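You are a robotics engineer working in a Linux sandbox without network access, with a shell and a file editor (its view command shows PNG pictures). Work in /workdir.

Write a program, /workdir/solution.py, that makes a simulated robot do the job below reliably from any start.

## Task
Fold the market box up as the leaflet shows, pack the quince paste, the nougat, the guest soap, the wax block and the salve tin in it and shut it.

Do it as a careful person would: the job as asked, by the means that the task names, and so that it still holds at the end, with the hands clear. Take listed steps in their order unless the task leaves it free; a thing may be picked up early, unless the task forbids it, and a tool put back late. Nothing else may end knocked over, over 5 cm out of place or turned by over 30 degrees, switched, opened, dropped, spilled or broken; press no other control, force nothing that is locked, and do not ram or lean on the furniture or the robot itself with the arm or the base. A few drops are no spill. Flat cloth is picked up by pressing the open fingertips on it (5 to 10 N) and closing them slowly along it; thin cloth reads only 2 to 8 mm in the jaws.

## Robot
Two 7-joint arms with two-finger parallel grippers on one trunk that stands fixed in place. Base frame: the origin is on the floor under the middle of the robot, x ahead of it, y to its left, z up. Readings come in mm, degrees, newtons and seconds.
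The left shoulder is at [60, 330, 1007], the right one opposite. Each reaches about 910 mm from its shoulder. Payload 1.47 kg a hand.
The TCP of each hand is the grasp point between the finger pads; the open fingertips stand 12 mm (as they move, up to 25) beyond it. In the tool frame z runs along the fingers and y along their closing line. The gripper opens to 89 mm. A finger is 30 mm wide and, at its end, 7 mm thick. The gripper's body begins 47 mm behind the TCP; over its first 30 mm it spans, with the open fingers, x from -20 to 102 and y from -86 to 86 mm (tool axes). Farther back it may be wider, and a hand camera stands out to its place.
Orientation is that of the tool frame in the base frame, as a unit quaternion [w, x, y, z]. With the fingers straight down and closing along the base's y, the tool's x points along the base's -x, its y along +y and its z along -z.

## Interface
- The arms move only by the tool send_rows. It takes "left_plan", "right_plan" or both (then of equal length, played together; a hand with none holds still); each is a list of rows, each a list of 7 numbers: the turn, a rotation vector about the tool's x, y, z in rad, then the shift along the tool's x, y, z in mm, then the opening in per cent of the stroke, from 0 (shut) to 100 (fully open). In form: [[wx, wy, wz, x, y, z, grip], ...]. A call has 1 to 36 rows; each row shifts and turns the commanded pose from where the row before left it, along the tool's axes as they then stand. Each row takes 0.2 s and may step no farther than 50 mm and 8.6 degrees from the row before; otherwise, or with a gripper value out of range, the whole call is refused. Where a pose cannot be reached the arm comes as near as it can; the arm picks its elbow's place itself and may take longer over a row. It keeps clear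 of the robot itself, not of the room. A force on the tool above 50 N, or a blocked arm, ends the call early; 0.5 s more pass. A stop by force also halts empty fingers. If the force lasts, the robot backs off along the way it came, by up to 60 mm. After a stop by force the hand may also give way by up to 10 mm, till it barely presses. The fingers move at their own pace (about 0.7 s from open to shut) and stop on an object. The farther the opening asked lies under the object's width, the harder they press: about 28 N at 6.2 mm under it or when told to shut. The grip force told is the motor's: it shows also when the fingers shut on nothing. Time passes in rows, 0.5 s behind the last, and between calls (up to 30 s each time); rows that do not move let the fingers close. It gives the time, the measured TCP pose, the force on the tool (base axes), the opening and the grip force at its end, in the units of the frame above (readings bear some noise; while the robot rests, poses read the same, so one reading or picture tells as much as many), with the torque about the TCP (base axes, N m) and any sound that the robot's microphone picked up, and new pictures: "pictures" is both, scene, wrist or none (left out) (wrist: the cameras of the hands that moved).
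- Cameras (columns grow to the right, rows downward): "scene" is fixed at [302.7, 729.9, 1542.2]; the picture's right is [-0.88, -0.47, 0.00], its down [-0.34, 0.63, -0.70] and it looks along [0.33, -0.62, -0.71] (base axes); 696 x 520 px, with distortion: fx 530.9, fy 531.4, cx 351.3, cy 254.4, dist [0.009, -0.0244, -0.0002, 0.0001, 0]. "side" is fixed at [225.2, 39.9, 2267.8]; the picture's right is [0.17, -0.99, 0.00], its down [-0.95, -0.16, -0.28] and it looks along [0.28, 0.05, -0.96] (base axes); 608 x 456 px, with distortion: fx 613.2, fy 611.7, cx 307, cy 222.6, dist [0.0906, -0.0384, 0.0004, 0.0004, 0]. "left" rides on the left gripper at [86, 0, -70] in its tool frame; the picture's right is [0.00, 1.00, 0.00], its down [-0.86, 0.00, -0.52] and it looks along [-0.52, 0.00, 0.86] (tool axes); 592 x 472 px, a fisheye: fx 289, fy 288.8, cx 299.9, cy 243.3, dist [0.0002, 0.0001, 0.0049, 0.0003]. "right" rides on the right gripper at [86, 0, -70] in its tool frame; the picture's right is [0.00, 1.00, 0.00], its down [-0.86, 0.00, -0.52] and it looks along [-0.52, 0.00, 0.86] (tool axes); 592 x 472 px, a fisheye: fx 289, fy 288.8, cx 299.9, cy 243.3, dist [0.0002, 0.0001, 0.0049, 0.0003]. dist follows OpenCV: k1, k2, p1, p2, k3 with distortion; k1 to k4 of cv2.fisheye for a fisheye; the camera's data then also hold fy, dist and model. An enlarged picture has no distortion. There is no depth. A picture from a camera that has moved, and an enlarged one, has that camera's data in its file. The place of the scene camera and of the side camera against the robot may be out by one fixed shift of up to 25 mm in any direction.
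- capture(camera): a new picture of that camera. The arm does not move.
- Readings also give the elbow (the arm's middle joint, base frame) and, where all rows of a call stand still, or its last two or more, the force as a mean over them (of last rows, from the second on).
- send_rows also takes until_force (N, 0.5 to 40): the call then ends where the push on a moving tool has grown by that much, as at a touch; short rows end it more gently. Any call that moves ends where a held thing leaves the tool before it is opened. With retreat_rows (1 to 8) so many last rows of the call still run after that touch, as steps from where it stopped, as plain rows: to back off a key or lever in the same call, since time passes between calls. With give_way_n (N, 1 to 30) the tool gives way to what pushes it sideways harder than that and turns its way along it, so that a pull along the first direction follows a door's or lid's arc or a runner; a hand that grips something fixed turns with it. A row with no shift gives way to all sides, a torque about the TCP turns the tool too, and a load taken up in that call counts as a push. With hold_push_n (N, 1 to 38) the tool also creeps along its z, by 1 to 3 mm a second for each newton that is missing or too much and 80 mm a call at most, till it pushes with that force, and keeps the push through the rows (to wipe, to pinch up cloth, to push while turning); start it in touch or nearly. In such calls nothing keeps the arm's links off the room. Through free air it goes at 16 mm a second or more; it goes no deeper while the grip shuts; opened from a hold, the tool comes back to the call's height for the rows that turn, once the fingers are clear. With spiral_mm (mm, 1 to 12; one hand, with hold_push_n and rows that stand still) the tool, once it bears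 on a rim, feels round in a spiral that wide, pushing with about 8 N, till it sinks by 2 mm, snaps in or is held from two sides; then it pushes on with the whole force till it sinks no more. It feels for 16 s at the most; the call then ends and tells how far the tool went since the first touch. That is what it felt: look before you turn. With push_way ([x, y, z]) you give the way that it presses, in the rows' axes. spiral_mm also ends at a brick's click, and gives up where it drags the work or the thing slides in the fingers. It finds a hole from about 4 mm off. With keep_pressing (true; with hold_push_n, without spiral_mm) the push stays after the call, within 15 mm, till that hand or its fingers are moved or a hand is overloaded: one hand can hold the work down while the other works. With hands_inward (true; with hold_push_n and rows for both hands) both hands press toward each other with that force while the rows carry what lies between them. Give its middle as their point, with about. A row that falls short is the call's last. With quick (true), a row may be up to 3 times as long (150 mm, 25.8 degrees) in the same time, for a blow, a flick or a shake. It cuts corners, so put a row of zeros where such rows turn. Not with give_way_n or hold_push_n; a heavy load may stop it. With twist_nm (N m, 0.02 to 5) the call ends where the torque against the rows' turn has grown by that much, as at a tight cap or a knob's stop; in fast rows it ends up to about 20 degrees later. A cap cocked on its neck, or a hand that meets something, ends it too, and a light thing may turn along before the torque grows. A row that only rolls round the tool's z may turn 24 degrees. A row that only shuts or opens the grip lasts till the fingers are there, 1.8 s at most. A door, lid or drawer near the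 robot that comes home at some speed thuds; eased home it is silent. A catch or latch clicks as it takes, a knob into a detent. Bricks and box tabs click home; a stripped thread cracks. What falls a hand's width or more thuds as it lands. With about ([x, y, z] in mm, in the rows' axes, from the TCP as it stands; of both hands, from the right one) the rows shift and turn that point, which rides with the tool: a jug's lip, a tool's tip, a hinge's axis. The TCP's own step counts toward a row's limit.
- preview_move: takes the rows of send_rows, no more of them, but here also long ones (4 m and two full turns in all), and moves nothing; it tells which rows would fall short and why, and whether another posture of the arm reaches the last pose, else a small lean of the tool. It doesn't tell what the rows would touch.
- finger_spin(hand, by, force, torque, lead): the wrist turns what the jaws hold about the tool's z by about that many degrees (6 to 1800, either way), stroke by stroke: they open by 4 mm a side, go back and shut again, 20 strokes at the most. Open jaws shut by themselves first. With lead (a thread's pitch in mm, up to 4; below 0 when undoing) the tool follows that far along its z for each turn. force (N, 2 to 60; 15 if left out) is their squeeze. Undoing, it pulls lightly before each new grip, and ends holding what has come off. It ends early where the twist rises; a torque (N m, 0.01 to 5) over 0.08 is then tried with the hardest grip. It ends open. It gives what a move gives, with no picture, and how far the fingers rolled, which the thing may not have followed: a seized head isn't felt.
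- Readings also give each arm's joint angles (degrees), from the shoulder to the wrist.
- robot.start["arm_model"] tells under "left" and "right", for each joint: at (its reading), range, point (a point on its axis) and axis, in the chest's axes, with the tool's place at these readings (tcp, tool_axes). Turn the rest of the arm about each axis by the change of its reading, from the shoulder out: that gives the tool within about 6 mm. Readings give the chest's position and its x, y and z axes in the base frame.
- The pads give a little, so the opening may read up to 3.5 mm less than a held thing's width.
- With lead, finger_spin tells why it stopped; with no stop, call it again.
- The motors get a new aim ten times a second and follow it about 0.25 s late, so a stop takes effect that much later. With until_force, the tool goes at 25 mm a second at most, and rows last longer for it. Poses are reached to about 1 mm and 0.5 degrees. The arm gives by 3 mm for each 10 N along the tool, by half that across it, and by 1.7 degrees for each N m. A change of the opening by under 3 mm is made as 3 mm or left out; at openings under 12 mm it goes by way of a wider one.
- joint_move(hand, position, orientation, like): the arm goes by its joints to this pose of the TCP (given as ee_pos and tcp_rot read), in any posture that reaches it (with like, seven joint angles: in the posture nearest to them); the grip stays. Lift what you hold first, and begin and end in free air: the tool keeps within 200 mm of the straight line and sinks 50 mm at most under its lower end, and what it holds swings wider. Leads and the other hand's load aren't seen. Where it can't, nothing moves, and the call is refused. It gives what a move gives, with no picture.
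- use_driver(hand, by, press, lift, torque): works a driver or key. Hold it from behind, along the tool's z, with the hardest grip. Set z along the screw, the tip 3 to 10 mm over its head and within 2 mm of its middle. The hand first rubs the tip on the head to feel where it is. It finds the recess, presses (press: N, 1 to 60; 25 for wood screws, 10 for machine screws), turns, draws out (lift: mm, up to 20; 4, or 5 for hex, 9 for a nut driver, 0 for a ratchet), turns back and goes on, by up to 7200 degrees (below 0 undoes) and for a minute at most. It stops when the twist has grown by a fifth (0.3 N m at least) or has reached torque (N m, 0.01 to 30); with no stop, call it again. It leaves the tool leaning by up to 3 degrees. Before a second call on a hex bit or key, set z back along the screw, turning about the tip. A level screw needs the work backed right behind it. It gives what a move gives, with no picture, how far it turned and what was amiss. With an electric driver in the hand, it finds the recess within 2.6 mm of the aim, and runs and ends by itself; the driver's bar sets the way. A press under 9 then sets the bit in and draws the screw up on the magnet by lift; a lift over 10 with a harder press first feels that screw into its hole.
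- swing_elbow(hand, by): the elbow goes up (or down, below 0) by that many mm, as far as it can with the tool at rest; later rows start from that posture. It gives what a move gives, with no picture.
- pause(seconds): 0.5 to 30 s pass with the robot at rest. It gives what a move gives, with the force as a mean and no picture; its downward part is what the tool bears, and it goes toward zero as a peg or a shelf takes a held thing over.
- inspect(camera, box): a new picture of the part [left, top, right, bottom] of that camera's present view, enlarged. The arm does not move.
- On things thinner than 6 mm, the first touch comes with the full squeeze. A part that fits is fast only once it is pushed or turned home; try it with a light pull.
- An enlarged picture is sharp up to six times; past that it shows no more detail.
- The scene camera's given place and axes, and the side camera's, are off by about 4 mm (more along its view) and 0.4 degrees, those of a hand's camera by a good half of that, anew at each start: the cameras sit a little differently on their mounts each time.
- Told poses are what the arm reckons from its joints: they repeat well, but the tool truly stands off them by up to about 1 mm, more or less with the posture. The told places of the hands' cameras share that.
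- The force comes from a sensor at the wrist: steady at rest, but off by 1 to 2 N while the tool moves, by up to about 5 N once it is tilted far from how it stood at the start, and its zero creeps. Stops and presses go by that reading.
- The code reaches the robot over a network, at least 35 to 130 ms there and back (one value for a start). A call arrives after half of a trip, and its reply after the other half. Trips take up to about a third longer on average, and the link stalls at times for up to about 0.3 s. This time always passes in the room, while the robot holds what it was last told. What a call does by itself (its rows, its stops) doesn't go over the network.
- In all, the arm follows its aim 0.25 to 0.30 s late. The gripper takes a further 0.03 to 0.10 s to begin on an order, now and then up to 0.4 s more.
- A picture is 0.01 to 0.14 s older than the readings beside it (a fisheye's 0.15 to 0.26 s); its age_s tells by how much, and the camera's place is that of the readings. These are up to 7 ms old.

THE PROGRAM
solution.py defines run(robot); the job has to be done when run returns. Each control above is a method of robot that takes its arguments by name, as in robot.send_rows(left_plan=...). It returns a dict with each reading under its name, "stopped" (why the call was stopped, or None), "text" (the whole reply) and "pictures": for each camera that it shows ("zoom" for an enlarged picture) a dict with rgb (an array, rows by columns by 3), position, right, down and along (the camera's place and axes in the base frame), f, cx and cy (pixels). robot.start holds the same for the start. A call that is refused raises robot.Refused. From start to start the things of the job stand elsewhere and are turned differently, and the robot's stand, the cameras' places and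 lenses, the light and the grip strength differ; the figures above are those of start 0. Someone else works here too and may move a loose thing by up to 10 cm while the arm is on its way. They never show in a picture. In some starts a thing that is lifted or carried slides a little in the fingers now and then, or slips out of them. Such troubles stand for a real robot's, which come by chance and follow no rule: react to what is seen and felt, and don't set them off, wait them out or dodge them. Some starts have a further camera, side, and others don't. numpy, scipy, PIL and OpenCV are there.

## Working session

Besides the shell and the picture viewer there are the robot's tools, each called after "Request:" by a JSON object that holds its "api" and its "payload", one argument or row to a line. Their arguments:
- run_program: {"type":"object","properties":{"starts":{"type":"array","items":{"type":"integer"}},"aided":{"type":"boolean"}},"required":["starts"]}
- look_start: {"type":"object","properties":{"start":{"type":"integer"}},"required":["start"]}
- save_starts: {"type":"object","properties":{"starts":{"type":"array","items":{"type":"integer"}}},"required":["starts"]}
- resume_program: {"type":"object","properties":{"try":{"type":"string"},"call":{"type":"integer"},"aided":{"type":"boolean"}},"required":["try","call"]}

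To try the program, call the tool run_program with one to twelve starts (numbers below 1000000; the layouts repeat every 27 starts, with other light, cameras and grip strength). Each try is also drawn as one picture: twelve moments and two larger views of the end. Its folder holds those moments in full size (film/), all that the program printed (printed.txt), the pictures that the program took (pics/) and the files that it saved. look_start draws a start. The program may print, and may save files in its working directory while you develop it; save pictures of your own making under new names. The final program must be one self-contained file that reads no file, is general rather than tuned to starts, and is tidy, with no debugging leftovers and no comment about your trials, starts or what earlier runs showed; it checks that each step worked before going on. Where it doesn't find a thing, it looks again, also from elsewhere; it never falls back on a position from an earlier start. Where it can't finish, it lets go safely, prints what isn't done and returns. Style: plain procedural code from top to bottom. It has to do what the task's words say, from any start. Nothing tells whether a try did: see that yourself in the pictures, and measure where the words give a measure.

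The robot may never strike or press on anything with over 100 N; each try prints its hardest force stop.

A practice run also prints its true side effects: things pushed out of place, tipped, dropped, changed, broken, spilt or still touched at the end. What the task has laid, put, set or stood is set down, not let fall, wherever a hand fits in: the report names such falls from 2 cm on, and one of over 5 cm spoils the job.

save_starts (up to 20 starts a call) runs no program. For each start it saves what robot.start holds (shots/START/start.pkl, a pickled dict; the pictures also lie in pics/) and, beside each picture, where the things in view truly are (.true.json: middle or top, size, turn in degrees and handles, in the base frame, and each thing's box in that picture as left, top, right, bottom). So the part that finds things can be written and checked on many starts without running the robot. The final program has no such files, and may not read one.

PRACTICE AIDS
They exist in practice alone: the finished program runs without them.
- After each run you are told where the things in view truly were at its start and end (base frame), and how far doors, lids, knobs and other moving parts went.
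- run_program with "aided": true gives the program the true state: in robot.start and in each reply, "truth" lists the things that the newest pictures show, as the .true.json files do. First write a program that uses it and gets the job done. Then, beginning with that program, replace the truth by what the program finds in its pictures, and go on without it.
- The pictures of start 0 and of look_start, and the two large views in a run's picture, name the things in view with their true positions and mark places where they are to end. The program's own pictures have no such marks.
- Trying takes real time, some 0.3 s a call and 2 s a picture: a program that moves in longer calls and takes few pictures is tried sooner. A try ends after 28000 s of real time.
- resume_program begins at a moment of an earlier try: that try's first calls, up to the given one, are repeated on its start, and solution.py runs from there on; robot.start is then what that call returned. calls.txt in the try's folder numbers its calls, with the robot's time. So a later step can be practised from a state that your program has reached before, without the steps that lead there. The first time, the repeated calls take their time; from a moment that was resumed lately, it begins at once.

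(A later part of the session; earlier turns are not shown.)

```bash
cd /workdir && cat src/b_*.py
```

```text
# ---------------------------------------------------------------- cameras

def camera(view, errors=None):
    """Place and axes (right, down, along as columns) of a view, less the error of the camera's mount."""
    e = (S['mount'] if errors is None else errors)[view['hand']]
    return view['position'] + view['axes'] @ e[:3], view['axes'] @ cv2.Rodrigues(np.radians(e[3:]))[0]


def pixels(view, local):
    """Fisheye projection of points given in the camera's axes."""
    x, y, z = np.moveaxis(local, -1, 0)
    r = np.hypot(x, y) + 1e-9
    t = np.arctan2(r, z)
    t = t * np.polyval([*view['dist'][::-1], 1], np.minimum(t, 1.5) ** 2) / r
    return np.stack([view['cx'] + view['f'] * x * t, view['cy'] + view['fy'] * y * t], -1)


def project(view, points, errors=None):
    position, axes = camera(view, errors)
    return pixels(view, (points - position) @ axes)


def sample(image, uv):
    flat = uv.reshape(-1, uv.shape[-2], 2).astype(np.float32)
    values = cv2.remap(image, flat[..., 0], flat[..., 1], cv2.INTER_LINEAR)
    return values.reshape(uv.shape[:-1] + image.shape[2:])


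def pose(hand, reply=None):
    reply = reply or S['reply']
    w, x, y, z = reply[hand + '_tcp_rot']
    return vec(*reply[hand + '_ee_pos']), Rotation.from_quat([x, y, z, w]).as_matrix()


def other(hand):
    return HANDS[hand == 'left']


def make_view(hand, reply):
    """A hand camera's picture, with what the robot itself hides in it."""
    view = dict(reply['pictures'][hand], hand=hand)
    view['position'] = vec(*view['position'])
    view['axes'] = np.column_stack([view['right'], view['down'], view['along']])
    view['log'] = np.log(view['rgb'].astype(np.float32) + 4)
    height, width = view['rgb'].shape[:2]
    clear = np.zeros((height, width), np.uint8)
    cv2.circle(clear, (int(view['cx']), int(view['cy'])), int(view['f'] * 1.0), 1, -1)
    p, R = pose(hand, reply)
    steps = np.stack(np.meshgrid(*[np.linspace(0, 1, 5)] * 3), -1).reshape(-1, 3)
    for low, high in hand_blocks(reply[hand + '_finger_gap']):
        local = ((low - 1.5 + steps * (high - low + 3)) @ R.T + p - view['position']) @ view['axes']
        cv2.fillConvexPoly(clear, cv2.convexHull(pixels(view, local).astype(np.int32)), 0)
    clear[:3] = clear[-3:] = 0
    view['clear'] = clear
    p, R = pose(other(hand), reply)
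    gap = reply[other(hand) + '_finger_gap']
    wrist, elbow = p - 247 * R[:, 2], vec(*reply[other(hand) + '_elbow'])
    view['arm'] = [(p + R @ (0, s * y, z), r) for s in (-1, 1)
                   for y, z, r in ((gap / 2 + 3, 12, 20), (gap / 2 + 7, -12, 24), (gap / 2 + 15, -40, 40))]
    view['arm'] += [(p + R @ (0, 0, -z), 62) for z in (90, 130, 170, 210)] + [(p + R @ (90, 0, -85), 35)]
    view['arm'] += [(wrist + (elbow - wrist) * s, 75) for s in np.linspace(0, 1, 7)]
    return view


def visible(view, points):
    """Which points are in the picture and not behind the robot."""
    seen = sample(view['clear'].astype(np.float32), project(view, points)) > .99
    rays = points - view['position']
    length = np.linalg.norm(rays, axis=-1)
    for centre, radius in view['arm']:
        along = np.clip(rays @ (centre - view['position']) / length ** 2, 0, 1)
        seen &= np.linalg.norm(along[..., None] * rays + view['position'] - centre, axis=-1) > radius
    return seen


def grid(x0, x1, y0, y1, step, height=0):
    """Points of a level plane; rows run along x and columns along y."""
    x, y = np.meshgrid(np.arange(x0, x1, step), np.arange(y0, y1, step), indexing='ij')
    return np.stack([x, y, np.full(x.shape, S['table'] + height)], -1).astype(float)


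def tones(view, points):
    """Brightness, redness and yellowness at points, as logarithms against the table's wood."""
    if 'wood' not in view:
        near = edge_x(0) + 20 if 'edge' in S else 540
        spots = grid(near, near + 260, -450, 550, 12)
        values = sample(view['log'], project(view, spots))[visible(view, spots)]
        if len(values) < 30:
            raise Stuck('the table is not in view')
        low, high = np.percentile(values[:, 1], [15, 50])
        view['wood'] = np.median(values[(values[:, 1] >= low) & (values[:, 1] <= high)], 0)
    r, g, b = np.moveaxis(sample(view['log'], project(view, points)) - view['wood'], -1, 0)
    return np.stack([g, r - g, g - b], -1)


def plan_view(views, points):
    """The views' tones merged at the points, the nearer camera counting more, and where any view saw."""
    total, weight = 0, 0
    for view in views:
        w = visible(view, points) * (400 / np.linalg.norm(points - view['position'], axis=-1)) ** 8
        total, weight = total + w[..., None] * tones(view, points), weight + w
    return total / (weight[..., None] + 1e-12), weight > 0


# ---------------------------------------------------------------- finding the box

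def model_edges(view, angles, names):
    """The named panels' edge points that the view sees, as {name: (flat points, flat normals)}."""
    places = folded(angles)
    eye = L(view['position'])
    chosen = {}
    for name in names:
        R, t = places[name]
        points, normals, free = EDGES[name]
        children = [n for n in PANELS if PANELS[n][0] == name] + [name] * (name != 'base')
        for child in children:
            _, point, axis, _ = PANELS[child]
            on_hinge = abs((points[:, :2] - point) @ (axis[1], -axis[0])) < 1
            free = free | on_hinge & (abs(angles.get(child, 0)) > 40)
        if abs((R @ (0, 0, 1))[2]) < .9:
            free = free | ~on_blank(points[:, :2] + 1.5 * normals[:, :2])
        facing = unit(eye - points @ R.T - t) @ R[:, 2]
        points = points + np.outer(np.sign(facing), (0, 0, .9))
        placed = points @ R.T + t
        seen = free & visible(view, W(placed))
        for cover, (Q, u) in places.items():
            if cover != name:
                a, b = (eye - u) @ Q, (placed - u) @ Q
                crossing = a[2] / (a[2] - b[:, 2] + 1e-9)
                hit = (crossing > 0) & (crossing < 1) & (abs(b[:, 2]) > 1.5)
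                seen &= ~(hit & inside(PANELS[cover][3], a + crossing[:, None] * (b - a)))
        if seen.any():
            chosen[name] = (points[seen], normals[seen])
    return chosen


def place_edges(chosen, angles, box, table):
    """Base-frame points and normals of chosen edges."""
    places = folded(angles)
    points = np.vstack([p @ places[n][0].T + places[n][1] for n, (p, _) in chosen.items()])
    normals = np.vstack([v @ places[n][0].T for n, (_, v) in chosen.items()])
    tangents = np.vstack([np.cross(v, (0, 0, 1)) @ places[n][0].T for n, (_, v) in chosen.items()])
    R = rz(box[2])
    return points @ R.T + (box[0], box[1], table), normals @ R.T, tangents @ R.T


def across(view, points, normals, tangents):
    """Picture places of edge points and the picture directions that lead across the edge, off the card."""
    uv = project(view, points)
    way = unit(project(view, points + tangents) - uv)[:, ::-1] * (1, -1)
    return uv, way * np.where(((project(view, points + normals) - uv) * way).sum(1) < 0, -1, 1)[:, None]


def edge_steps(view, uv, way, reach):
    """Offsets along each way, and how steeply the brightness falls there."""
    offsets = np.arange(-reach - 2, reach + 2.1, .5)
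    line = uv[:, None] + offsets[:, None] * way[:, None]
    aside = way[:, None, ::-1] * (1, -1)
    green = view['rgb'][..., 1].astype(np.float32)
    profile = sum(sample(green, line + k * aside) for k in (-1.2, 0, 1.2)) / 3 + 8
    fall = (profile[:, 2:-6] + profile[:, 3:-5] - profile[:, 5:-3] - profile[:, 6:-2])
    return offsets[4:-4], fall / (profile[:, :-8] + profile[:, 8:])


def fit_box(views, names, hinges=(), reaches=(8, 4, 2.5, 2), calibrate=False):
    """Move the box's model, with the named hinges, onto the edges in the views. Gives the share that is found."""
    angles = S['angles']
    prior = np.r_[S['box'], 0, [angles.get(h, 0) for h in hinges]]
    spread = np.r_[30, 30, 15, .5, [12] * len(hinges)]
    now = prior.copy()
    if calibrate:
        now = np.r_[now, S['table'], S['mount']['left'], S['mount']['right']]
        prior = np.r_[prior, S['table'], np.zeros(12)]
        spread = np.r_[spread, S['table doubt'], ([2] * 3 + [.25] * 3) * 2]

    def unpack(v):
        bent = dict(angles, **dict(zip(hinges, v[4:])))
        if calibrate:
            return v[:3], bent, v[-13], {'left': v[-12:-6], 'right': v[-6:]}
        return v[:3], bent, S['table'], S['mount']

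    def misses(v):
        box, bent, table, mount = unpack(v)
        parts = [((project(view, place_edges(chosen, bent, box, table)[0], mount) - target) * way).sum(1) + v[3]
                 for view, chosen, target, way, *_ in matches]
        return np.concatenate(parts)

    def residuals(v):
        return np.r_[misses(v) * weights, (v - prior) / spread * 1.5]

    share = 0
    for reach in reaches:
        matches = []
        for view in views:
            chosen = model_edges(view, angles, names)
            if chosen:
                edges = place_edges(chosen, angles, S['box'], S['table'])
                uv, way = across(view, *edges)
                offsets, fall = edge_steps(view, uv, way, reach)
                flat = edges[0][:, 2] < S['table'] + 3
                fall = np.where(flat[:, None], fall, np.maximum(fall, -.7 * fall))
                best = (np.minimum(fall, .2) + .1 * fall - .06 * (offsets / reach) ** 2).argmax(1)
                near = np.maximum(fall, 0) ** 4 * (abs(offsets - offsets[best, None]) < 1.3) + 1e-12
                shift = (near * offsets).sum(1) / near.sum(1)
                strength = np.clip((fall[np.arange(len(best)), best] - .03) / .07, 0, 1)
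                near = np.maximum(view['f'] * 1.4 / np.linalg.norm(edges[0] - view['position'], axis=1), 1.2)
                matches.append((view, chosen, uv + way * shift[:, None], way, strength, near))
        if sum(len(m[2]) for m in matches) < 20:
            return 0
        strength = np.concatenate([m[4] for m in matches])
        for scale in (reach, reach / 2, max(.5, reach / 4)):
            weights = strength / np.sqrt(1 + (misses(now) / scale) ** 2)
            now = least_squares(residuals, now, method='lm', x_scale=spread, max_nfev=3 * len(now) + 4).x
        S['box'], bent, S['table'], S['mount'] = unpack(now)
        angles.update(bent)
        share = np.mean((abs(misses(now)) < np.concatenate([m[5] for m in matches])) & (strength > .3))
    return share


def carried_by(hinge):
    """A panel and all the panels that turn with it."""
    names = [hinge]
    for name, (parent, *_) in PANELS.items():
        names += [name] * (parent in names)
    return names


def scan_hinge(views, hinge):
    """The angle, out of all that a hinge may have, at which the views best show the edges that turn with it."""
    scores = []
    for a in range(0, 121, 2):
        angles, found = dict(S['angles'], **{hinge: a}), [[]]
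        for view in views:
            chosen = model_edges(view, angles, carried_by(hinge))
            if chosen:
                _, fall = edge_steps(view, *across(view, *place_edges(chosen, angles, S['box'], S['table'])), 3)
                found.append(np.clip((np.maximum(fall, -.7 * fall).max(1) - .03) / .1, 0, 1))
        found = np.concatenate(found)
        scores.append(((found - .35).sum() / np.sqrt(len(found) + 10), a))
    return max(scores)[1]


def search_box(views):
    """Search around the box's last place for where its outline stands out light from the table."""
    shifts = np.stack(np.meshgrid(*[np.arange(-126, 127, 6.)] * 2, [0]), -1).reshape(-1, 1, 3)
    chosen = [model_edges(view, S['angles'], PANELS) for view in views]
    found = []
    for turn in range(-30, 31, 3):
        score = np.zeros(len(shifts))
        for view, edges in zip(views, chosen):
            if edges:
                points, normals, _ = (v[::3] for v in place_edges(edges, S['angles'], S['box'] + (0, 0, turn), S['table']))
                light = np.where(view['clear'], cv2.GaussianBlur(view['log'][..., 1], (0, 0), 2), np.nan)
                light = np.pad(light[:-1, :-1].astype(np.float32), ((0, 1), (0, 1)), constant_values=np.nan)
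                inner, outer = (sample(light, project(view, points + s * normals + shifts)) for s in (-5, 5))
                score += np.clip(np.nan_to_num(inner - outer) * (outer > 0), -.4, .4).sum(1)
        found.append((score.max(), *shifts[score.argmax(), 0, :2], turn))
    S['box'] = S['box'] + max(found)[1:]
    return fit_box(views, PANELS, reaches=(12, 8, 4, 2.5, 2))


def find_blank(views):
    """Search the whole table for the flat blank. Gives the share of its outline that is found."""
    step = 5
    points = grid(200, 1050, -600, 700, step)
    tone, seen = plan_view(views, points)
    card = (seen * np.clip(np.minimum((tone[..., 0] - .35) / .15, (.01 - tone[..., 1]) / .04), -1, 1))
    around = np.stack(np.meshgrid(*[np.arange(-70, 71) * step] * 2, indexing='ij'), -1)
    found = []
    for yaw in range(0, 360, 4):
        shape = on_blank(around @ rz(yaw)[:2, :2]).astype(np.uint8)
        stencil = 2.6 * shape - 1.6 * cv2.dilate(shape, np.ones((11, 11), np.uint8))
        score = cv2.filter2D(card, -1, stencil, borderType=cv2.BORDER_CONSTANT)
        at = np.unravel_index(score.argmax(), score.shape)
        found.append((score[at], *points[at][:2], wrap(yaw)))
    first = max(found)
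    second = max(f for f in found if abs(wrap(f[3] - first[3])) > 90)
    fits = []
    for _, *box in (first, second):
        set_box(*box)
        fits.append((fit_box(views, PANELS, reaches=(10, 5, 3)), *S['box']))
    set_box(*max(fits)[1:])
    return fit_box(views, PANELS, reaches=(3, 2), calibrate=True)


# ---------------------------------------------------------------- the table

def edge_x(y):
    """Where the table's near edge lies."""
    return S['edge'][0] + S['edge'][1] * y


def find_edge(views):
    """Find the table's near edge, where the redder floor gives way to the wood. Gives how clear it is."""
    step = 2
    points = grid(250, 640, -330, 450, step)
    local = L(points)[..., :2]
    card = cv2.dilate(on_blank(local).astype(np.uint8), np.ones((9, 9), np.uint8)) > 0
    total = np.zeros(points.shape[:2], np.float32)
    for view in views:
        tone = tones(view, points)
        good = visible(view, points) & ~card & (points[..., 0] < view['position'][0] + 10)
        floor = np.clip(np.hypot(tone[..., 1], tone[..., 2]) / .09, 0, 1).astype(np.float32)
        change = cv2.filter2D(floor, -1, np.repeat([[1.], [-1.]], 10, 0) / 10)
        total += change * cv2.erode(good.astype(np.uint8), np.ones((21, 1), np.uint8))
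    rows, columns = np.indices(total.shape).astype(np.float32)
    lines = []
    for slope in np.arange(-.25, .25, .004):
        score = cv2.remap(total, columns, rows + np.float32(slope * points[..., 1] / step), cv2.INTER_LINEAR).mean(1)
        lines.append((score.max(), points[score.argmax(), 0, 0] - step / 2, slope))
    score, *S['edge'] = max(lines)
    return score


def map_table(views):
    """How far each spot of the table is from anything that is not bare wood, the box or one of the goods."""
    points = grid(200, 1100, -700, 800, 4)
    free = np.zeros(points.shape[:2], bool)
    for view in views:
        tone = tones(view, points)
        free |= visible(view, points) & (tone[..., 0] < .45) & (np.hypot(tone[..., 1], tone[..., 2]) < .075)
    free |= cv2.dilate(on_blank(L(points)[..., :2]).astype(np.uint8), np.ones((5, 5), np.uint8)) > 0
    for x, y, _ in S['goods'].values():
        free |= np.hypot(points[..., 0] - x, points[..., 1] - y) < 48
    free = cv2.medianBlur(free.astype(np.uint8), 7)
    free[points[..., 0] < edge_x(points[..., 1]) + 15] = 1
    count, parts, stats, _ = cv2.connectedComponentsWithStats(1 - free)
    free[stats[parts, cv2.CC_STAT_AREA] < 150] = 1
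    S['room'] = 4 * (cv2.distanceTransform(free, cv2.DIST_L2, 5) - cv2.distanceTransform(1 - free, cv2.DIST_L2, 5))


def room(points):
    """Distance from the leaflet, the wall and the table's ends."""
    cells = np.round((np.asarray(points)[..., :2] - (200, -700)) / 4).astype(int)
    cells = np.clip(cells, 0, np.array(S['room'].shape) - 1)
    return S['room'][cells[..., 0], cells[..., 1]]


# ---------------------------------------------------------------- the goods

def block(length, width):
    return vec(length / 2, width / 2) * [(1, 1), (-1, 1), (-1, -1), (1, -1)]


def regular(corners, radius):
    a = np.arange(corners) * 360 / corners
    return radius * np.column_stack([cosd(a), sind(a)])


HEIGHT = 20
# A good's outline and the turn that repeats it; the hue and least depth of its colour and how far down that goes;
# the ways to grip it as (bearing of the closing line, width), the first of them for packing; its place in the box.
GOODS = {
    'quince paste': dict(outline=block(70, 36), repeat=180, hue=(10, 48), depth=.3, skirt=20,
                         grips=((90, 36), (0, 70)), slot=(39, -27)),
    'nougat': dict(outline=block(70, 34), repeat=180, hue=(130, 195), depth=.24, skirt=20,
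                   grips=((90, 34), (0, 70)), slot=(-39, -27)),
    'wax block': dict(outline=regular(6, 24), repeat=60, hue=(60, 110), depth=.3, skirt=20,
                      grips=((0, 42),), slot=(-52, 25)),
    'salve tin': dict(outline=regular(24, 23), repeat=15, hue=(335, 368), depth=.42, skirt=7,
                      grips=((0, 46),), slot=(52, 25)),
    'guest soap': dict(outline=block(56, 40), repeat=180, hue=(200, 260), depth=.08, skirt=20,
                       grips=((0, 56), (90, 40)), slot=(0, 30))}


def colour_mask(name, tone):
    hue = np.degrees(np.arctan2(tone[..., 2], tone[..., 1]))
    low, high = GOODS[name]['hue']
    mask = ((hue - low) % 360 < high - low) & (np.hypot(tone[..., 1], tone[..., 2]) > GOODS[name]['depth'])
    return mask & (tone[..., 0] > (.12 if name == 'guest soap' else -1.4))


def outside_silhouette(name, points, place, eye):
    """How far points of the level of its top lie outside a good's silhouette; eye is relative to that level."""
    top = GOODS[name]['outline'] @ rz(place[2])[:2, :2].T + place[:2]
    foot = eye[:2] + (top - eye[:2]) * eye[2] / (eye[2] + GOODS[name]['skirt'])
    sides = np.roll(top, -1, 0) - top
    normals = unit(np.vstack([sides, eye[:2] - place[:2], place[:2] - eye[:2]]))[:, ::-1] * (1, -1)
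    return (points @ normals.T - (np.vstack([top, foot]) @ normals.T).max(0)).max(1)


def spot_good(name, view, points, allowed):
    """The best match for a good in a plan view: (misfit, [x, y, yaw]), or None."""
    step = points[1, 0, 0] - points[0, 0, 0]
    tone, seen = tones(view, points), visible(view, points)
    mask = (colour_mask(name, tone) & seen & allowed).astype(np.uint8)
    mask = cv2.morphologyEx(mask, cv2.MORPH_OPEN, np.ones((2, 2), np.uint8), anchor=(0, 0), borderValue=0)[:-1, :-1]
    mask = np.pad(mask, ((1, 0), (1, 0)))
    _, parts = cv2.connectedComponents(cv2.dilate(mask, np.ones((int(8 / step) | 1,) * 2, np.uint8)))
    sure = cv2.erode((seen & allowed).astype(np.uint8), np.ones((5, 5), np.uint8), borderValue=0)
    area = cv2.contourArea(GOODS[name]['outline'].astype(np.float32))
    eye = view['position'] - (0, 0, points[0, 0, 2])
    matches = []
    for part in np.flatnonzero(np.bincount((parts * mask).ravel())[1:] * step ** 2 > .2 * area) + 1:
        hull = cv2.convexHull(cv2.findNonZero((parts == part) * mask))
        if not .45 < cv2.contourArea(hull) * step ** 2 / area < 2.4:
            continue
        filled = cv2.fillConvexPoly(np.zeros_like(mask), hull, 1)
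        border = (filled > cv2.erode(filled, np.ones((3, 3), np.uint8))) & (mask > 0)
        rim = points[border & (sure > 0)][:, :2]
        if len(rim) * step < 60:
            continue
        middle = points[filled > 0][:, :2].mean(0)
        starts = [vec(*middle, a) for a in np.arange(0, GOODS[name]['repeat'], 15)]
        start = min(starts, key=lambda v: np.std(outside_silhouette(name, rim, v, eye)))
        fit = least_squares(lambda v: np.r_[outside_silhouette(name, rim, v, eye) - v[3], .1 * len(rim) ** .5 * v[3]],
                            np.r_[start, 0], loss='soft_l1', max_nfev=25)
        misfit = np.mean(abs(fit.fun)) + .4 * abs(fit.x[3]) + 3 * (1 - len(rim) / border.sum())
        if name == 'guest soap' and np.percentile(-tone[filled > 0][:, 1:].sum(1), 85) < .36:
            misfit += 1.5
        matches.append((misfit, fit.x[:3]))
    return min(matches, key=lambda m: m[0], default=None)


def off_box(points, eye):
    """Which points lie in the tray, or else are neither hidden by the box nor have it behind them."""
    result, local = np.ones(points.shape[:-1], bool), L(points)
    for name, (R, t) in folded(S['angles']).items():
        a, b = (L(eye) - t) @ R, (local - t) @ R
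        result &= ~inside(PANELS[name][3], a + (a[2] / (a[2] - b[..., 2] + 1e-9))[..., None] * (b - a))
    within = (abs(local[..., :2]) < (84, 68)).all(-1) & ('back' in S['angles'])
    return (cv2.erode(result.astype(np.uint8), np.ones((5, 5), np.uint8)) > 0) | within


def find_goods(views, names, points):
    """Look for goods on the table, within a plan grid at the level of their tops. Gives {name: [x, y, yaw]}."""
    found = {}
    on_table = points[..., 0] > edge_x(points[..., 1]) - 20
    for view in views:
        for name in names:
            allowed = on_table & off_box(points, view['position']) if name == 'guest soap' else on_table
            match = spot_good(name, view, points, allowed)
            if match and match[0] < 3.5:
                misfit = match[0] + np.linalg.norm(match[1][:2] - view['position'][:2]) / 300
                found[name] = min(found.get(name, (np.inf,)), (misfit, match[1]), key=lambda m: m[0])
    return {name: place for name, (_, place) in found.items()}
```

```bash
cd /workdir && cat src/c_*.py
```

```text
# ---------------------------------------------------------------- moving

def call(name, **arguments):
    reply = getattr(S['robot'], name)(**arguments)
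    S['reply'] = {**S['reply'], **reply}
    return reply


def gap_of(hand):
    return S['reply'][hand + '_finger_gap']


def tip_at(p, R, gap=0):
    """Aim that puts the middle between the fingertips at a point of the base frame."""
    return np.asarray(p, float) - R[:, 2] * tip_ahead(gap), R, gap


def tip(p, R, gap=0):
    """The same in the box frame."""
    return tip_at(W(p), rz(S['box'][2]) @ R, gap)


def finger(p, side, R, gap):
    """Aim that puts the tip of the finger on the given side at p."""
    return tip(np.asarray(p, float) - R[:, 1] * np.sign(R[:, 1] @ side) * (gap / 2 + 3.3), R, gap)


def touch(p, normal, R):
    """Aim at which the shut fingers' rounded end touches a face at p."""
    d = -R.T @ normal
    corner = vec(11.5 * np.tanh(8 * d[0]), 6.5 * np.tanh(8 * d[1]), -4)
    return tip(p - R @ (corner + 4 * vec(d[0], 0, d[2]) / max(np.hypot(d[0], d[2]), .3)), R)


def tip_drop(R):
    """How far the lowest corner of the shut fingertips lies under their middle."""
    return 11.5 * abs(R[2, 0]) + 4 * (np.hypot(R[2, 0], R[2, 2]) - abs(R[2, 2])) + 6.5 * abs(R[2, 1])


def here(hand, shift=(0, 0, 0), gap=None):
    """Aim at a shift, in the box's axes, from where the hand is."""
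    p, R = pose(hand)
    return p + rz(S['box'][2]) @ shift, R, S['gap'][hand] if gap is None else gap


def raised(hand, height):
    """Aim above the hand, with the fingertips that high over the table; a stretched arm draws in as it rises."""
    p, R = pose(hand)
    p = p + (0, 0, max(5, S['table'] + height - p[2] - 25 * R[2, 2]))
    arm = p - 247 * R[:, 2] - SHOULDER[hand]
    return p - unit(arm * (1, 1, 0)) * 1.1 * max(0, np.linalg.norm(arm) - 710), R, S['gap'][hand]


def turn_between(a, b):
    return Rotation.from_matrix(a[1].T @ b[1]).as_rotvec()


def row(a, b):
    return [float(v) for v in (*turn_between(a, b), *(a[1].T @ (b[0] - a[0])), np.clip(b[2] / OPEN * 100, 0, 100))]


def lay_out(starts, aims, step, turn):
    """Cut the hands' lists of aims into steps of a row each, the hands keeping pace."""
    ways = {hand: [starts[hand]] for hand in aims}
    for i in range(max(map(len, aims.values()))):
        legs = {hand: (ways[hand][-1], aims[hand][min(i, len(aims[hand]) - 1)]) for hand in aims}
        size = max(max(np.linalg.norm(b[0] - a[0]) / step, np.degrees(np.linalg.norm(turn_between(a, b))) / turn)
                   for a, b in legs.values())
        count = max(1, int(np.ceil(size - 1e-6)))
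        for hand, (a, b) in legs.items():
            w = turn_between(a, b)
            ways[hand] += [(a[0] + (b[0] - a[0]) * s, a[1] @ cv2.Rodrigues(w * s)[0], b[2])
                           for s in np.arange(1, count + 1) / count]
    return ways


def go(left=None, right=None, step=45, turn=8.4, rest=0, onward=False, holding=False, short_ok=False, **options):
    """Move through aims. With onward the rows go on from the last aim, not from the pose that a load has bent."""
    aims = {h: a if isinstance(a, list) else [a] for h, a in zip(HANDS, (left, right)) if a is not None}
    aims = {h: a + a[-1:] * (max(map(len, aims.values())) - len(a) + rest) for h, a in aims.items()}
    while True:
        starts = {h: S['aim'][h] if onward and h in S['aim'] else (*pose(h), S['gap'][h]) for h in aims}
        ways = lay_out(starts, aims, step, turn)
        total = len(next(iter(ways.values()))) - 1
        done = min(total, 36)
        reply = call('send_rows', **options,
                     **{h + '_plan': [row(a, b) for a, b in zip(way[:done], way[1:])] for h, way in ways.items()})
        stop, short = reply['stopped'] or '', 'out of reach' in reply['text']
        if stop:
            done = min(done, int(re.search(r'stopped in row (\d+)|$', reply['text']).group(1) or done))
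        for hand, way in ways.items():
            S['gap'][hand], S['aim'][hand] = way[done][2], way[done]
            if stop or short:
                del S['aim'][hand]
        if 'left the tool' in stop and not holding:
            done = min(done, total - 1)
        elif stop and 'as was asked' not in stop and 'left the tool' not in stop:
            raise Stuck(stop)
        elif short and not short_ok:
            raise Stuck(re.search(r'.*out of reach.*', reply['text']).group())
        elif stop or short or done == total:
            return reply
        aims, onward = {h: way[done + 1:] for h, way in ways.items()}, True


def outward(hand, p):
    return bearing(np.asarray(p)[:2] - SHOULDER[hand][:2])


def tilt_and_yaw(hand, aim, twist=0):
    """Split an aim's rotation into a lean and a bearing, taken on the side that the wrist's range allows."""
    p, R = aim[:2]
    axis = np.cross((0, 0, -1), R[:, 2])
    tilt = unit(axis) * np.arctan2(np.linalg.norm(axis), -R[2, 2])
    middle = outward(hand, p - 247 * R[:, 2]) + twist
    return tilt, middle + wrap(bearing(cv2.Rodrigues(-tilt)[0] @ R[:, 0]) - middle)


def fly(left=None, right=None, speed=2, **options):
    """Move through free air, turning the way round that keeps the last joint off its ends."""
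    ways = {}
    for hand, aims in zip(HANDS, (left, right)):
        if aims is None:
            continue
        a = (*pose(hand), S['gap'][hand])
        tilt_a, yaw_a = tilt_and_yaw(hand, a, S['reply'][hand + '_joint angles'][6] * (1 if hand == 'left' else -1))
        ways[hand] = []
        for b in aims if isinstance(aims, list) else [aims]:
            tilt_b, yaw_b = tilt_and_yaw(hand, b)
            angle = np.hypot(yaw_b - yaw_a, np.degrees(np.linalg.norm(tilt_b - tilt_a)))
            count = max(1, int(np.ceil(max(np.linalg.norm(b[0] - a[0]) / 45, angle / 7.5) / speed)))
            for s in np.arange(1, count + 1) / count:
                R = cv2.Rodrigues(tilt_a + (tilt_b - tilt_a) * s)[0] @ down(yaw_a + (yaw_b - yaw_a) * s)
                ways[hand].append((a[0] + (b[0] - a[0]) * s, R, b[2]))
            a, tilt_a, yaw_a = b, tilt_b, yaw_b
    if speed > 1:
        options['quick'] = True
    go(**ways, step=49 * speed, turn=8.5 * speed, **options)
    if any(np.linalg.norm(pose(hand)[0] - way[-1][0]) > 2 for hand, way in ways.items()):
        call('pause', seconds=.7)


def press_down(hand, force):
    """Press on what lies under the hand, take out the sideways strain, and keep pressing till the hand is moved."""
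    way = [float(v) for v in pose(hand)[1].T @ (0, 0, -1)]
    free = vec(*S['reply'][hand + '_force'])
    go(**{hand: here(hand)}, rest=2, hold_push_n=force, keep_pressing=True, push_way=way)
    p, R, gap = here(hand)
    strain = (S['reply'][hand + '_force'] - free) * (1, 1, 0)
    go(**{hand: (p + strain / 4, R, gap)}, rest=1, hold_push_n=force, keep_pressing=True, push_way=way)
    del S['aim'][hand]


def parked(hand):
    """The way to where a hand waits, beside the work."""
    return [raised(hand, 150), tip_at((430, SHOULDER[hand][1] * 1.1, S['table'] + 240), down(0))]


def look(*hands):
    """Views from the hands' cameras, once these have come to rest."""
    time.sleep(.3)
    views = []
    for hand in hands:
        call('capture', camera=hand)
        views.append(make_view(hand, S['reply']))
    return views


def locate(views, *hinges):
    """Fit the box and the named hinges to views; nothing is changed where they don't show it about as expected."""
    before = S['box'], dict(S['angles'])
    if fit_box(views, PANELS, hinges) > .6:
        return True
    S['box'], S['angles'] = before
    return False


def overview(*hands):
    """Find the box from well above it, even if it has been moved. Gives the views."""
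    for height in (250, 310):
        fly(**{hand: [raised(hand, 170), tip((100 * s, 80, height), down(90 - 60 * s), S['gap'][hand])]
               for hand, s in zip(HANDS, (-1, 1)) if hand in hands})
        views = look(*hands)
        before = S['box']
        if locate(views) or search_box(views) > .55:
            return views
        S['box'] = before
    raise Stuck('the box is not to be seen')


def bent_within(views, hinge, low, high):
    """Whether a hinge is seen to stand between two angles."""
    S['angles'][hinge] = scan_hinge(views, hinge)
    return low < S['angles'][hinge] < high


def persist(what, attempt, *arguments):
    """Repeat an attempt till its own check shows that it has worked."""
    if not any(attempt(*arguments) for _ in range(3)):
        raise Stuck(what)
```

```bash
cd /workdir && cat src/d_*.py
```

```text
# ---------------------------------------------------------------- surveying

def survey_views():
    """Views of the whole table, from two places for each hand."""
    views = []
    for left, right, height in ((450, -400, 390), (190, -130, 360)):
        z = S['table'] + height
        fly(left=[raised('left', 150), (vec(600, left, z), down(90), OPEN)],
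            right=[raised('right', 150), (vec(600, right, z), down(-90), OPEN)], speed=2.5)
        views += look(*HANDS)
    return views


def close_views():
    """Views of the table from lower down, stop by stop along it."""
    for x, y in ((520, 330), (700, 300), (600, 480), (600, 170)):
        fly(left=[raised('left', 150), tip_at((x, y, S['table'] + 280), down(0), OPEN)],
            right=[raised('right', 150), tip_at((x, 40 - y, S['table'] + 280), down(0), OPEN)])
        yield look(*HANDS)


def find_anywhere(views, names):
    S['goods'].update(find_goods(views, names, grid(330, 1000, -600, 700, 2, HEIGHT)))


def search_goods(names):
    """Look all over the table for goods whose places are not known."""
    for views in close_views():
        find_anywhere(views, [name for name in names if name not in S['goods']])
        if all(name in S['goods'] for name in names):
            return
    raise Stuck('not found: ' + ', '.join(name for name in names if name not in S['goods']))


def survey():
    views = survey_views()
    more = close_views()
    while find_blank(views) < .7 or find_edge(views) < .12:
        views += next(more, None) or give_up("the blank or the table's edge is not to be seen")
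    S['table doubt'] = 2
    S['goods'] = {}
    find_anywhere(views, GOODS)
    if len(S['goods']) < len(GOODS):
        search_goods(GOODS)
    map_table(views)


# ---------------------------------------------------------------- handling the goods

GRIP_HEIGHT = 7


def radius(name):
    return np.linalg.norm(GOODS[name]['outline'], axis=1).max()


def off_good(name, points):
    """How far points lie beside a good on the table."""
    return outside_silhouette(name, points[..., :2].reshape(-1, 2), S['goods'][name],
                              vec(*S['goods'][name][:2] + .01, 1e6)).reshape(points.shape[:-1])


def off_tray(points):
    """How far points lie beside the folded box and its open lid."""
    local = L(points)
    return np.max([abs(local[..., 0]) - 88, -72 - local[..., 1], local[..., 1] - 270], 0)


def in_tray(place):
    x, y, _ = L((*place[:2], 0))
    return 'back' in S['angles'] and abs(x) < 80 and abs(y) < 62


def arm_strain(hand, tips, R):
    """How far a fingertip place is out of the arm's reach, or asks for too straight a wrist."""
    d = tips - 270 * R[..., 2] - SHOULDER[hand]
    length = np.linalg.norm(d, axis=-1, keepdims=True)
    dip = np.arccos(np.clip((length ** 2 + 427 ** 2 - 297 ** 2) / (2 * 427 * length), -1, 1))
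    forearm = unit(d) * np.cos(dip) - unit((0, 0, 1) - unit(d) * unit(d)[..., 2:]) * np.sin(dip)
    bend = np.degrees(np.arccos(np.clip((forearm * R[..., 2]).sum(-1), -1, 1)))
    return np.maximum(length[..., 0] - 708, 0) + 4 * np.maximum(31 - bend, 0) + np.maximum(280 - length[..., 0], 0)


def grip_rotation(a, tilt):
    return lean(a + 180, tilt) @ down(a)


def grip_point(place, tilt):
    floor = 1.8 * in_tray(place)
    return vec(*place[:2], S['table'] + floor + max(GRIP_HEIGHT, 3.5 + tip_drop(grip_rotation(0, tilt))))


def hand_crowding(name, tips, R, opening):
    """How much the fingers would meet other goods or the tray's walls, and the hand anything tall."""
    corners = [(x, s * (opening / 2 + y), 0) for x in (-16, 0, 16) for y in (0, 10) for s in (-1, 1)]
    fingers = tips[..., None, :] + corners @ R.T
    body = tips[..., None, :] + [(x, y, -100) for x, y in ((110, 0), (-57, 0), (0, 86), (0, -86))] @ R.T
    clear = np.min([np.full(tips.shape[:-1], 99.)]
                   + [off_good(n, fingers).min(-1) for n in S['goods'] if n != name], 0)
    tall = room(body).min(-1)
    if in_tray(S['goods'][name]) and tips.ndim == 1:
        clear = min(clear, ((84, 63) - abs(L(fingers)[:, :2])).min() + 3)
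    elif 'back' in S['angles']:
        tall = np.minimum(tall, off_tray(body).min(-1) + 20)
    return 8 * np.maximum(4 - clear, 0) + .5 * np.maximum(15 - tall, 0)


def best_grip(name, packing):
    """The best way to grip a good where it lies: (cost, hand, bearing, tilt, width, opening)."""
    good, place = GOODS[name], S['goods'][name]
    hand = HANDS[int(place[1] < 0)]
    choices = []
    for closing, width in good['grips'][:1 if packing else None]:
        for a in place[2] + closing + 90 + np.arange(0, 360, good['repeat']):
            twist = abs(wrap(a - outward(hand, place)))
            for tilt in (0,) if packing else (0, 10, 18, 25, 31, 37, 43):
                p, R = grip_point(place, tilt), grip_rotation(a, tilt)
                for spare in (24, 12):
                    opening = min(width + spare, OPEN)
                    cost = (10 * arm_strain(hand, p, R) + hand_crowding(name, p, R, opening)
                            + .02 * twist + 2 * max(twist - 110, 0) + .15 * tilt + .2 * (24 + width - opening))
                    choices.append((cost, hand, a, tilt, width, opening))
    return min(choices)


def can_pack(name):
    return best_grip(name, True)[0] < 30


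def recheck(views, names):
    """Bring the places of goods up to date where the views show them. Gives the names of those not seen."""
    missing = []
    for name in names:
        x, y, _ = S['goods'][name]
        seen = find_goods(views, [name], grid(x - 140, x + 140, y - 140, y + 140, 1.25, HEIGHT))
        S['goods'].update(seen)
        missing += [name] * (not seen)
    return missing


def find_again(name):
    del S['goods'][name]
    search_goods([name])
    fly(*map(parked, HANDS))


def take(name, packing):
    """Grip a good on the table. Gives (hand, bearing, tilt, width), or None where it has to be tried afresh."""
    _, hand, a, tilt, width, opening = best_grip(name, packing)
    place, R = S['goods'][name], grip_rotation(a, tilt)
    p = grip_point(place, tilt)
    back = .2 * unit((SHOULDER[hand] - p) * (1, 1, 0)) + (0, 0, 1)
    low = 70 if in_tray(place) else 45
    ways = {hand: [raised(hand, 150), tip_at(p + 143 * back, R, opening), tip_at(p + low * back, R, opening)]}
    if abs(L(pose(other(hand))[0])[0]) < 200 and 'back' in S['angles']:
        ways[other(hand)] = parked(other(hand))
    fly(**ways)
    if recheck(look(hand), [name]):
        find_again(name)
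        return None
    seen = S['goods'][name]
    turned = wrap(seen[2] - place[2], GOODS[name]['repeat'])
    if np.linalg.norm(seen[:2] - place[:2]) > 15 or abs(turned) > 15:
        return None
    a += turned
    p, R = grip_point(seen, tilt), grip_rotation(a, tilt)
    go(**{hand: [tip_at(p + (0, 0, z), R, opening) for z in (low - 10, 19)]}, holding=True)
    go(**{hand: tip_at(p, R, opening)}, step=7, until_force=5)
    if pose(hand)[0][2] < tip_at(p, R, opening)[0][2] + 4:
        go(**{hand: tip_at(p, R, width)[:2] + (width + 9,)})
        go(**{hand: here(hand, gap=0)}, rest=1, holding=True)
        if -4 < gap_of(hand) - width < 8:
            return hand, a, tilt, gap_of(hand)
    go(**{hand: here(hand, gap=opening)}, rest=2)
    go(**{hand: raised(hand, 75)})
    return None


def still_held(hand, width):
    return abs(gap_of(hand) - width) < 3.5


def lost(name, hand):
    """After a slip: open the hand, and look for the good under it."""
    p = pose(hand)[0]
    S['goods'][name] = vec(p[0], p[1], 0)
    go(**{hand: [raised(hand, 40)[:2] + (60,), raised(hand, 130)[:2] + (OPEN,)]})
    if recheck(look(hand), [name]):
        find_again(name)


def set_down(hand, aim, width):
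    """Lower a held good till it bears, and give how far over the aim that was."""
    go(**{hand: (aim[0] - (0, 0, 3), aim[1], 0)}, step=5, until_force=3, holding=True)
    return pose(hand)[0][2] - aim[0][2]


def free_spot(name, hand, tilt, width, in_the_way):
    """Where to put a good so that it is near enough to pack and out of the way: (fingertip place, bearing)."""
    start = grip_point(S['goods'][name], tilt)
    spots = grid(380, 860, -560, 640, 12, start[2] - S['table']).reshape(-1, 3)
    spots = spots[(spots[:, 0] > edge_x(spots[:, 1]) + 55) & (room(spots) > 55)]
    distance = np.linalg.norm((spots - SHOULDER[hand])[:, :2], axis=1)
    cost = (.2 * np.linalg.norm(spots - start, axis=1) + 1.5 * np.maximum(distance - 650, 0)
            + 4 * np.maximum(in_the_way(spots) + radius(name) + 15, 0)
            + 2 * np.maximum(95 - room(spots), 0) + 50 * ((spots[:, 1] < 0) != (hand == 'right')))
    for n in S['goods'].keys() - {name}:
        cost += 5 * np.maximum(radius(name) + 32 - off_good(n, spots), 0)
    if not in_tray(start):
        for s in (.25, .5, .75):
            between = start + (spots - start) * s
            cost += 5 * np.maximum(min(55, room(start)) - room(between), 0)
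            if 'back' in S['angles']:
                cost += 5 * np.maximum(min(70, off_tray(start)) - off_tray(between), 0)
    choices = []
    for i in np.argsort(cost)[:600]:
        a = outward(hand, spots[i])
        choices.append((cost[i] + 10 * arm_strain(hand, spots[i], grip_rotation(a, tilt)), i, a))
    _, i, a = min(choices)
    return spots[i], a


def shift_good(name, in_the_way):
    """Move a good to a better place on the table, or part of the way there."""
    from_tray = in_tray(S['goods'][name])
    grip = take(name, False)
    if grip is None:
        return
    hand, a, tilt, width = grip
    place = S['goods'][name]
    spot, b = free_spot(name, hand, tilt, width, in_the_way)
    way = np.linspace(grip_point(place, tilt), spot, 12)
    crossing = any(off_good(n, way).min() < radius(n) + 30 for n in S['goods'] if n != name)
    lift = vec(0, 0, 62 if from_tray else 27 if crossing else 9)
    p, R, _ = tip_at(spot, grip_rotation(b, tilt), width)
    fly(**{hand: [here(hand, lift), (p + lift, R, 0), (p + (0, 0, 6), R, 0)]}, speed=1, holding=True)
    if not still_held(hand, width):
        return lost(name, hand)
    set_down(hand, (p, R), width)
    S['goods'][name] = vec(*spot[:2], place[2] + b - a)
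    go(**{hand: here(hand, gap=min(width + 14, OPEN))}, rest=1)
    go(**{hand: raised(hand, 60)})
    if recheck(look(hand), [name]):
        find_again(name)


def pack_good(name):
    """One try at taking a good from the table into its place in the box."""
    grip = take(name, True)
    if grip is None:
        return
    hand, a, _, width = grip
    place, slot = S['goods'][name], vec(*GOODS[name]['slot'], GRIP_HEIGHT + 1.8)
    toward = outward(hand, W(slot))
    b = toward + wrap(S['box'][2] - toward, 180)

    def at(p):
        return tip_at(W(p), down(b), width)[:2] + (0,)

    side = np.sign(L((*place[:2], 0))[0])
    gate = vec(side * 145, slot[1], GRIP_HEIGHT)
    way = np.linspace(grip_point(place, 0), W(gate), 12)
    crossing = any(off_good(n, way).min() < radius(n) + 30 for n in S['goods'] if n != name and not in_tray(S['goods'][n]))
    lift = vec(0, 0, 27 if crossing else 12)
    over = vec(0, 0, 58)
    fly(**{hand: [here(hand, lift), at(gate + lift), at(gate + over + (0, 0, 2)), at(slot + over)]},
        speed=1, holding=True)
    if not still_held(hand, width):
        return lost(name, hand)
    if not locate(look(hand)):
        overview(other(hand))
    for inward in (0, 9, 18):
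        slot[0] = GOODS[name]['slot'][0] - inward * np.sign(slot[0])
        go(**{hand: at(slot + over)}, holding=True)
        if not still_held(hand, width) or set_down(hand, at(slot), width) < 30:
            break
        go(**{hand: here(hand, (0, 0, 8))}, holding=True)
    else:
        raise Stuck('the %s does not go down into the box' % name)
    if not still_held(hand, width):
        return lost(name, hand)
    go(**{hand: here(hand, gap=width + 5)}, rest=1)
    go(**{hand: raised(hand, 110)})
    S['goods'][name] = vec(*W(slot)[:2], place[2] + b - a)
    recheck(look(hand), [name])


def pack_goods():
    def near_box(points):
        return 75 - off_tray(points)

    for _ in range(3):
        for name in GOODS:
            for _ in range(10):
                if in_tray(S['goods'][name]):
                    break
                if can_pack(name):
                    pack_good(name)
                else:
                    shift_good(name, near_box)
            else:
                raise Stuck('the %s could not be packed' % name)
        fly(left=parked('left'), right=[raised('right', 130), tip((-5, 0, 130), down(0), OPEN)])
        missing = recheck(look('right'), GOODS)
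        if missing:
            missing = recheck(overview(*HANDS), missing)
        for name in missing:
            find_again(name)
        if all(map(in_tray, S['goods'].values())):
            return
    raise Stuck('the goods do not stay in the box')


# ---------------------------------------------------------------- bringing the blank to the table's edge

# Where a fingertip sits in a notch of the blank and the way out of it; the notches that the two hands can use together.
NOTCHES = {'back': (vec(123, 132.6, 0), vec(13, 5, 0)), 'front': (vec(101, -137.3, 0), vec(7, -7, 0))}
PAIRS = [((first, s), (second, -s)) for first, second in (('back', 'back'), ('back', 'front'), ('front', 'back'))
         for s in (-1, 1)]
FIELD = np.stack(np.meshgrid(*[np.arange(-480, 481, 4.)] * 2, indexing='ij'), -1)


def distances(mask):
    return 4 * (cv2.distanceTransform((~mask).astype(np.uint8), cv2.DIST_L2, 5)
                - cv2.distanceTransform(mask.astype(np.uint8), cv2.DIST_L2, 5))


FROM_BLANK = distances(on_blank(FIELD) | np.any(
    [np.linalg.norm(abs(FIELD[..., :1]) * (1, 0) + FIELD * (0, 1) - p[:2], axis=-1) < 24 for p, _ in NOTCHES.values()], 0))
FROM_WORK = distances(np.any([(abs(FIELD[..., 0]) < x) & (FIELD[..., 1] < y)
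                              for x, y in ((215, 10), (182, 225), (140, 300))], 0))


def placed(poses, points):
    """Points of the blank on the table, for many poses (x, y, yaw) at once."""
    c, s = cosd(poses[..., 2:]), sind(poses[..., 2:])
    x, y = np.asarray(points, float).T[:2]
    return np.stack([poses[..., :1] + c * x - s * y, poses[..., 1:2] + s * x + c * y], -1)


def field_at(field, poses, points):
    """A distance field of the blank at points of the table, for many poses at once."""
    c, s = cosd(poses[..., 2:]), sind(poses[..., 2:])
    x, y = points[:, 0] - poses[..., :1], points[:, 1] - poses[..., 1:2]
    i, j = (np.clip(np.round((v + 480) / 4).astype(int), 0, 240) for v in (c * x + s * y, c * y - s * x))
    return field[i, j]


def track(corners, count=8):
    """Poses along the legs between corner poses; one more axis, for the legs."""
    s = np.linspace(0, 1, count + 1)[:, None]
    return corners[..., :-1, None, :] * (1 - s) + corners[..., 1:, None, :] * s


def excess(x):
    return np.maximum(x, 0)


def stretch(poses, pair):
    """For both hands: how far a notch is out of easy reach, and how much of a lean across the blank makes up for it."""
    arms = placed(poses, [NOTCHES[kind][0] * (s, 1, 1) for kind, s in pair]) - [SHOULDER[h][:2] for h in HANDS]
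    sideways = placed(poses * (0, 0, 1), [(s, 0) for _, s in pair])
    return excess(np.linalg.norm(arms, axis=-1) - 690), excess((unit(arms) * sideways).sum(-1))


def pair_trouble(poses, pair):
    """What speaks against guiding the blank through each leg with the fingers in a pair of notches."""
    tips = placed(poses, [NOTCHES[kind][0] * (s, 1, 1) for kind, s in pair])
    x, y = tips[..., 0], tips[..., 1]
    short, gain = stretch(poses, pair)
    trouble = (excess(short - 60 * gain ** 2 - 5) + .03 * short + excess(edge_x(y) - 45 - x)
               + excess(65 - room(tips))).max((-1, -2))
    trouble += excess(118 - y[..., 0] + y[..., 1]).max(-1)
    at_edge = abs(x - edge_x(y) + 5) < 22
    return trouble + (excess(np.diff(x, axis=-2) - .5) * (at_edge[..., 1:, :] | at_edge[..., :-1, :])).sum((-1, -2))


def in_the_way(corners, points):
    """How deep points lie in what the blank sweeps, or in the space that folding needs."""
    swept = field_at(FROM_BLANK, track(corners), points).min((-2, -3)) - 6
    return -np.minimum(swept, field_at(FROM_WORK, corners[..., -1, :], points))


def work_x(y):
    """The base lies so far onto the table that the front parts overhang, but the hands have room before the trunk."""
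    return edge_x(y) + np.clip(425 - edge_x(y), 14, 36)


def rate_ways(corners):
    """The cost of ways for the blank, and the pair of notches for each of their legs."""
    poses = track(corners)
    middle = placed(poses, [(0, 55)])[..., 0, :]
    trouble = excess(edge_x(middle[..., 1]) + 45 - middle[..., 0]).max((1, 2))
    trouble += excess(min(12, room(W(np.pad(RIM, ((0, 0), (0, 1))))).min()) - room(placed(poses, RIM[::6]))).max((1, 2, 3))
    goal = corners[:, -1]
    wings = placed(goal, [(-85, 195), (85, 195)]) - [SHOULDER[hand][:2] for hand in HANDS]
    trouble += excess(np.linalg.norm(wings, axis=-1) - 706).max(1)
    pairs = np.stack([pair_trouble(poses, pair) for pair in PAIRS], -1)
    choices = np.indices((len(PAIRS),) * 3 + (1,)).reshape(4, -1).T
    options = 20 * pairs[:, range(4), choices].sum(-1) + 50 * (np.diff(choices) != 0).sum(1)
    depth = in_the_way(corners, np.array(list(S['goods'].values()))) + [radius(name) for name in S['goods']]
    goods = (80 * (depth > 0) + .3 * np.clip(depth + 15, 0, 60)).sum(1)
    length = np.linalg.norm(np.diff(corners, axis=1) * (1, 1, 3), axis=-1).sum(1)
    cost = 20 * trouble + options.min(1) + goods + .1 * length + .2 * abs(goal[:, 1] - 40)
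    return cost, choices[options.argmin(1)]


def plan_way():
    """A way for the blank to the table's edge, ending with a straight pull: its corner poses and pairs of notches."""
    random = np.random.default_rng(1)
    start = S['box'].copy()
    square = -90 - np.degrees(np.arctan(S['edge'][1]))
    start[2] = square + wrap(start[2] - square)

    def ways(v):
        y = np.clip(v[:, 6], -10, 90)
        goal = np.column_stack([work_x(y), y, np.full(len(y), square)])
        straight = start + (goal + (22, 0, 0) - start)[:, None] * vec(0, 1, 2, 3)[:, None] / 3
        return np.hstack([straight + np.pad(v[:, :6].reshape(-1, 2, 3), ((0, 0), (1, 1), (0, 0))), goal[:, None]])

    spread = vec(60, 60, 25, 50, 50, 20, 40)
    tries = random.normal(size=(1500, 7)) * spread + (0, 0, 0, 0, 0, 0, 40)
    for scale in np.geomspace(.6, .06, 9):
        best = tries[np.argsort(rate_ways(ways(tries))[0])[:25]]
        tries = np.vstack([best, np.repeat(best, 16, 0) + random.normal(size=(400, 7)) * spread * scale])
    cost, pairs = rate_ways(ways(tries))
    i = cost.argmin()
    return ways(tries)[i], pairs[i]


def see_blank():
    """Whether the hands see the blank about where it should be; if not, it is looked for afresh."""
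    views = look(*HANDS)
    if fit_box(views, PANELS, reaches=(20, 14, 8, 5, 3)) > .6:
        recheck(views, [name for name, place in S['goods'].items() if field_at(FROM_BLANK, S['box'], place[None]) < 110])
        return True
    if find_blank(survey_views()) < .7:
        raise Stuck('the blank is not to be seen')
    return False


def guide_blank(corners, pair):
    """Set a shut fingertip in each of two opposite notches and slide the blank through the corner poses."""
    expected = S['box'].copy()
    seats = {}
    for hand, (kind, s) in zip(HANDS, pair):
        p, out = (v * (s, 1, 1) for v in NOTCHES[kind])
        twists = [max(abs(wrap(q[2] + flip - outward(hand, placed(q, [p])[0]))) for q in corners) for flip in (0, 180)]
        seats[hand] = p, out, 180 * np.argmin(twists)

    def at(hand, q, z, loose=0):
        p, out, a = seats[hand]
        short, gain = (v[HANDS.index(hand)] for v in stretch(q, pair))
        R = lean(q[2] + 90 + 90 * np.sign(p[0]), min(short / 4, 15 * gain)) @ down(q[2] + a)
        return tip_at((*placed(q, [p + loose * out])[0], S['table'] + z + 11.5 * abs(R[2, 0])), R)

    fly(**{h: [raised(h, 150), at(h, corners[0], 110, 1), at(h, corners[0], 30, 1)] for h in HANDS})
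    if not see_blank() or np.abs(S['box'] - expected).max() > 12:
        return
    corners = corners.copy()
    corners[0] += S['box'] - expected
    go(**{h: at(h, corners[0], 7, 1) for h in HANDS})
    touches = {}
    for hand in HANDS:
        if go(**{hand: at(hand, corners[0], -6, 1)}, step=3, until_force=4)['stopped']:
            touches[hand] = S['table'] + pose(hand)[0][2] - at(hand, corners[0], 0, 1)[0][2]
    if touches:
        S['table'], S['table doubt'] = np.mean(list(touches.values())) + .4, .7
    level = {hand: touches.get(hand, S['table']) - S['table'] - 2 for hand in HANDS}
    poses = np.vstack([corners[:1], *track(corners, 6)[:, 1:]])
    go(**{h: [at(h, q, level[h]) for q in poses] for h in HANDS}, step=7, turn=2, rest=1)
    go(**{h: [at(h, corners[-1], z, .3) for z in (level[h] + 2, 70)] for h in HANDS})
    set_box(*corners[-1, :2], wrap(corners[-1, 2]))
    see_blank()


def at_work_place():
    x, y, yaw = S['box']
    return abs(x - work_x(y)) < 7 and -20 < y < 100 and abs(wrap(yaw + 90 + np.degrees(np.arctan(S['edge'][1])))) < 3.5


def bring_blank():
    for _ in range(16):
        if at_work_place():
            corners, pairs = np.array([S['box'], S['box']]), None
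        else:
            corners, pairs = plan_way()
        blocking = [n for n, place in S['goods'].items() if in_the_way(corners, place[None])[0] + radius(n) > 0]
        if blocking:
            shift_good(blocking[0], lambda points: in_the_way(corners, points))
        elif pairs is None:
            break
        else:
            legs = np.argmax(np.r_[pairs, -1] != pairs[0])
            guide_blank(corners[:legs + 1], PAIRS[pairs[0]])
    else:
        raise Stuck("the blank could not be brought to the table's edge")
    views = []
    for x, a in ((-60, 180), (-150, 0)):
        fly(left=[raised('left', 110), tip((x - 15, 30, 120), down(150 if a else 0), OPEN)],
            right=[raised('right', 110), tip((15 - x, 30, 120), down(30 if a else 180), OPEN)])
        views += look(*HANDS)
    if fit_box(views, PANELS, reaches=(5, 3, 2, 2), calibrate=True) < .65:
        raise Stuck('the blank is not where it was brought')
```

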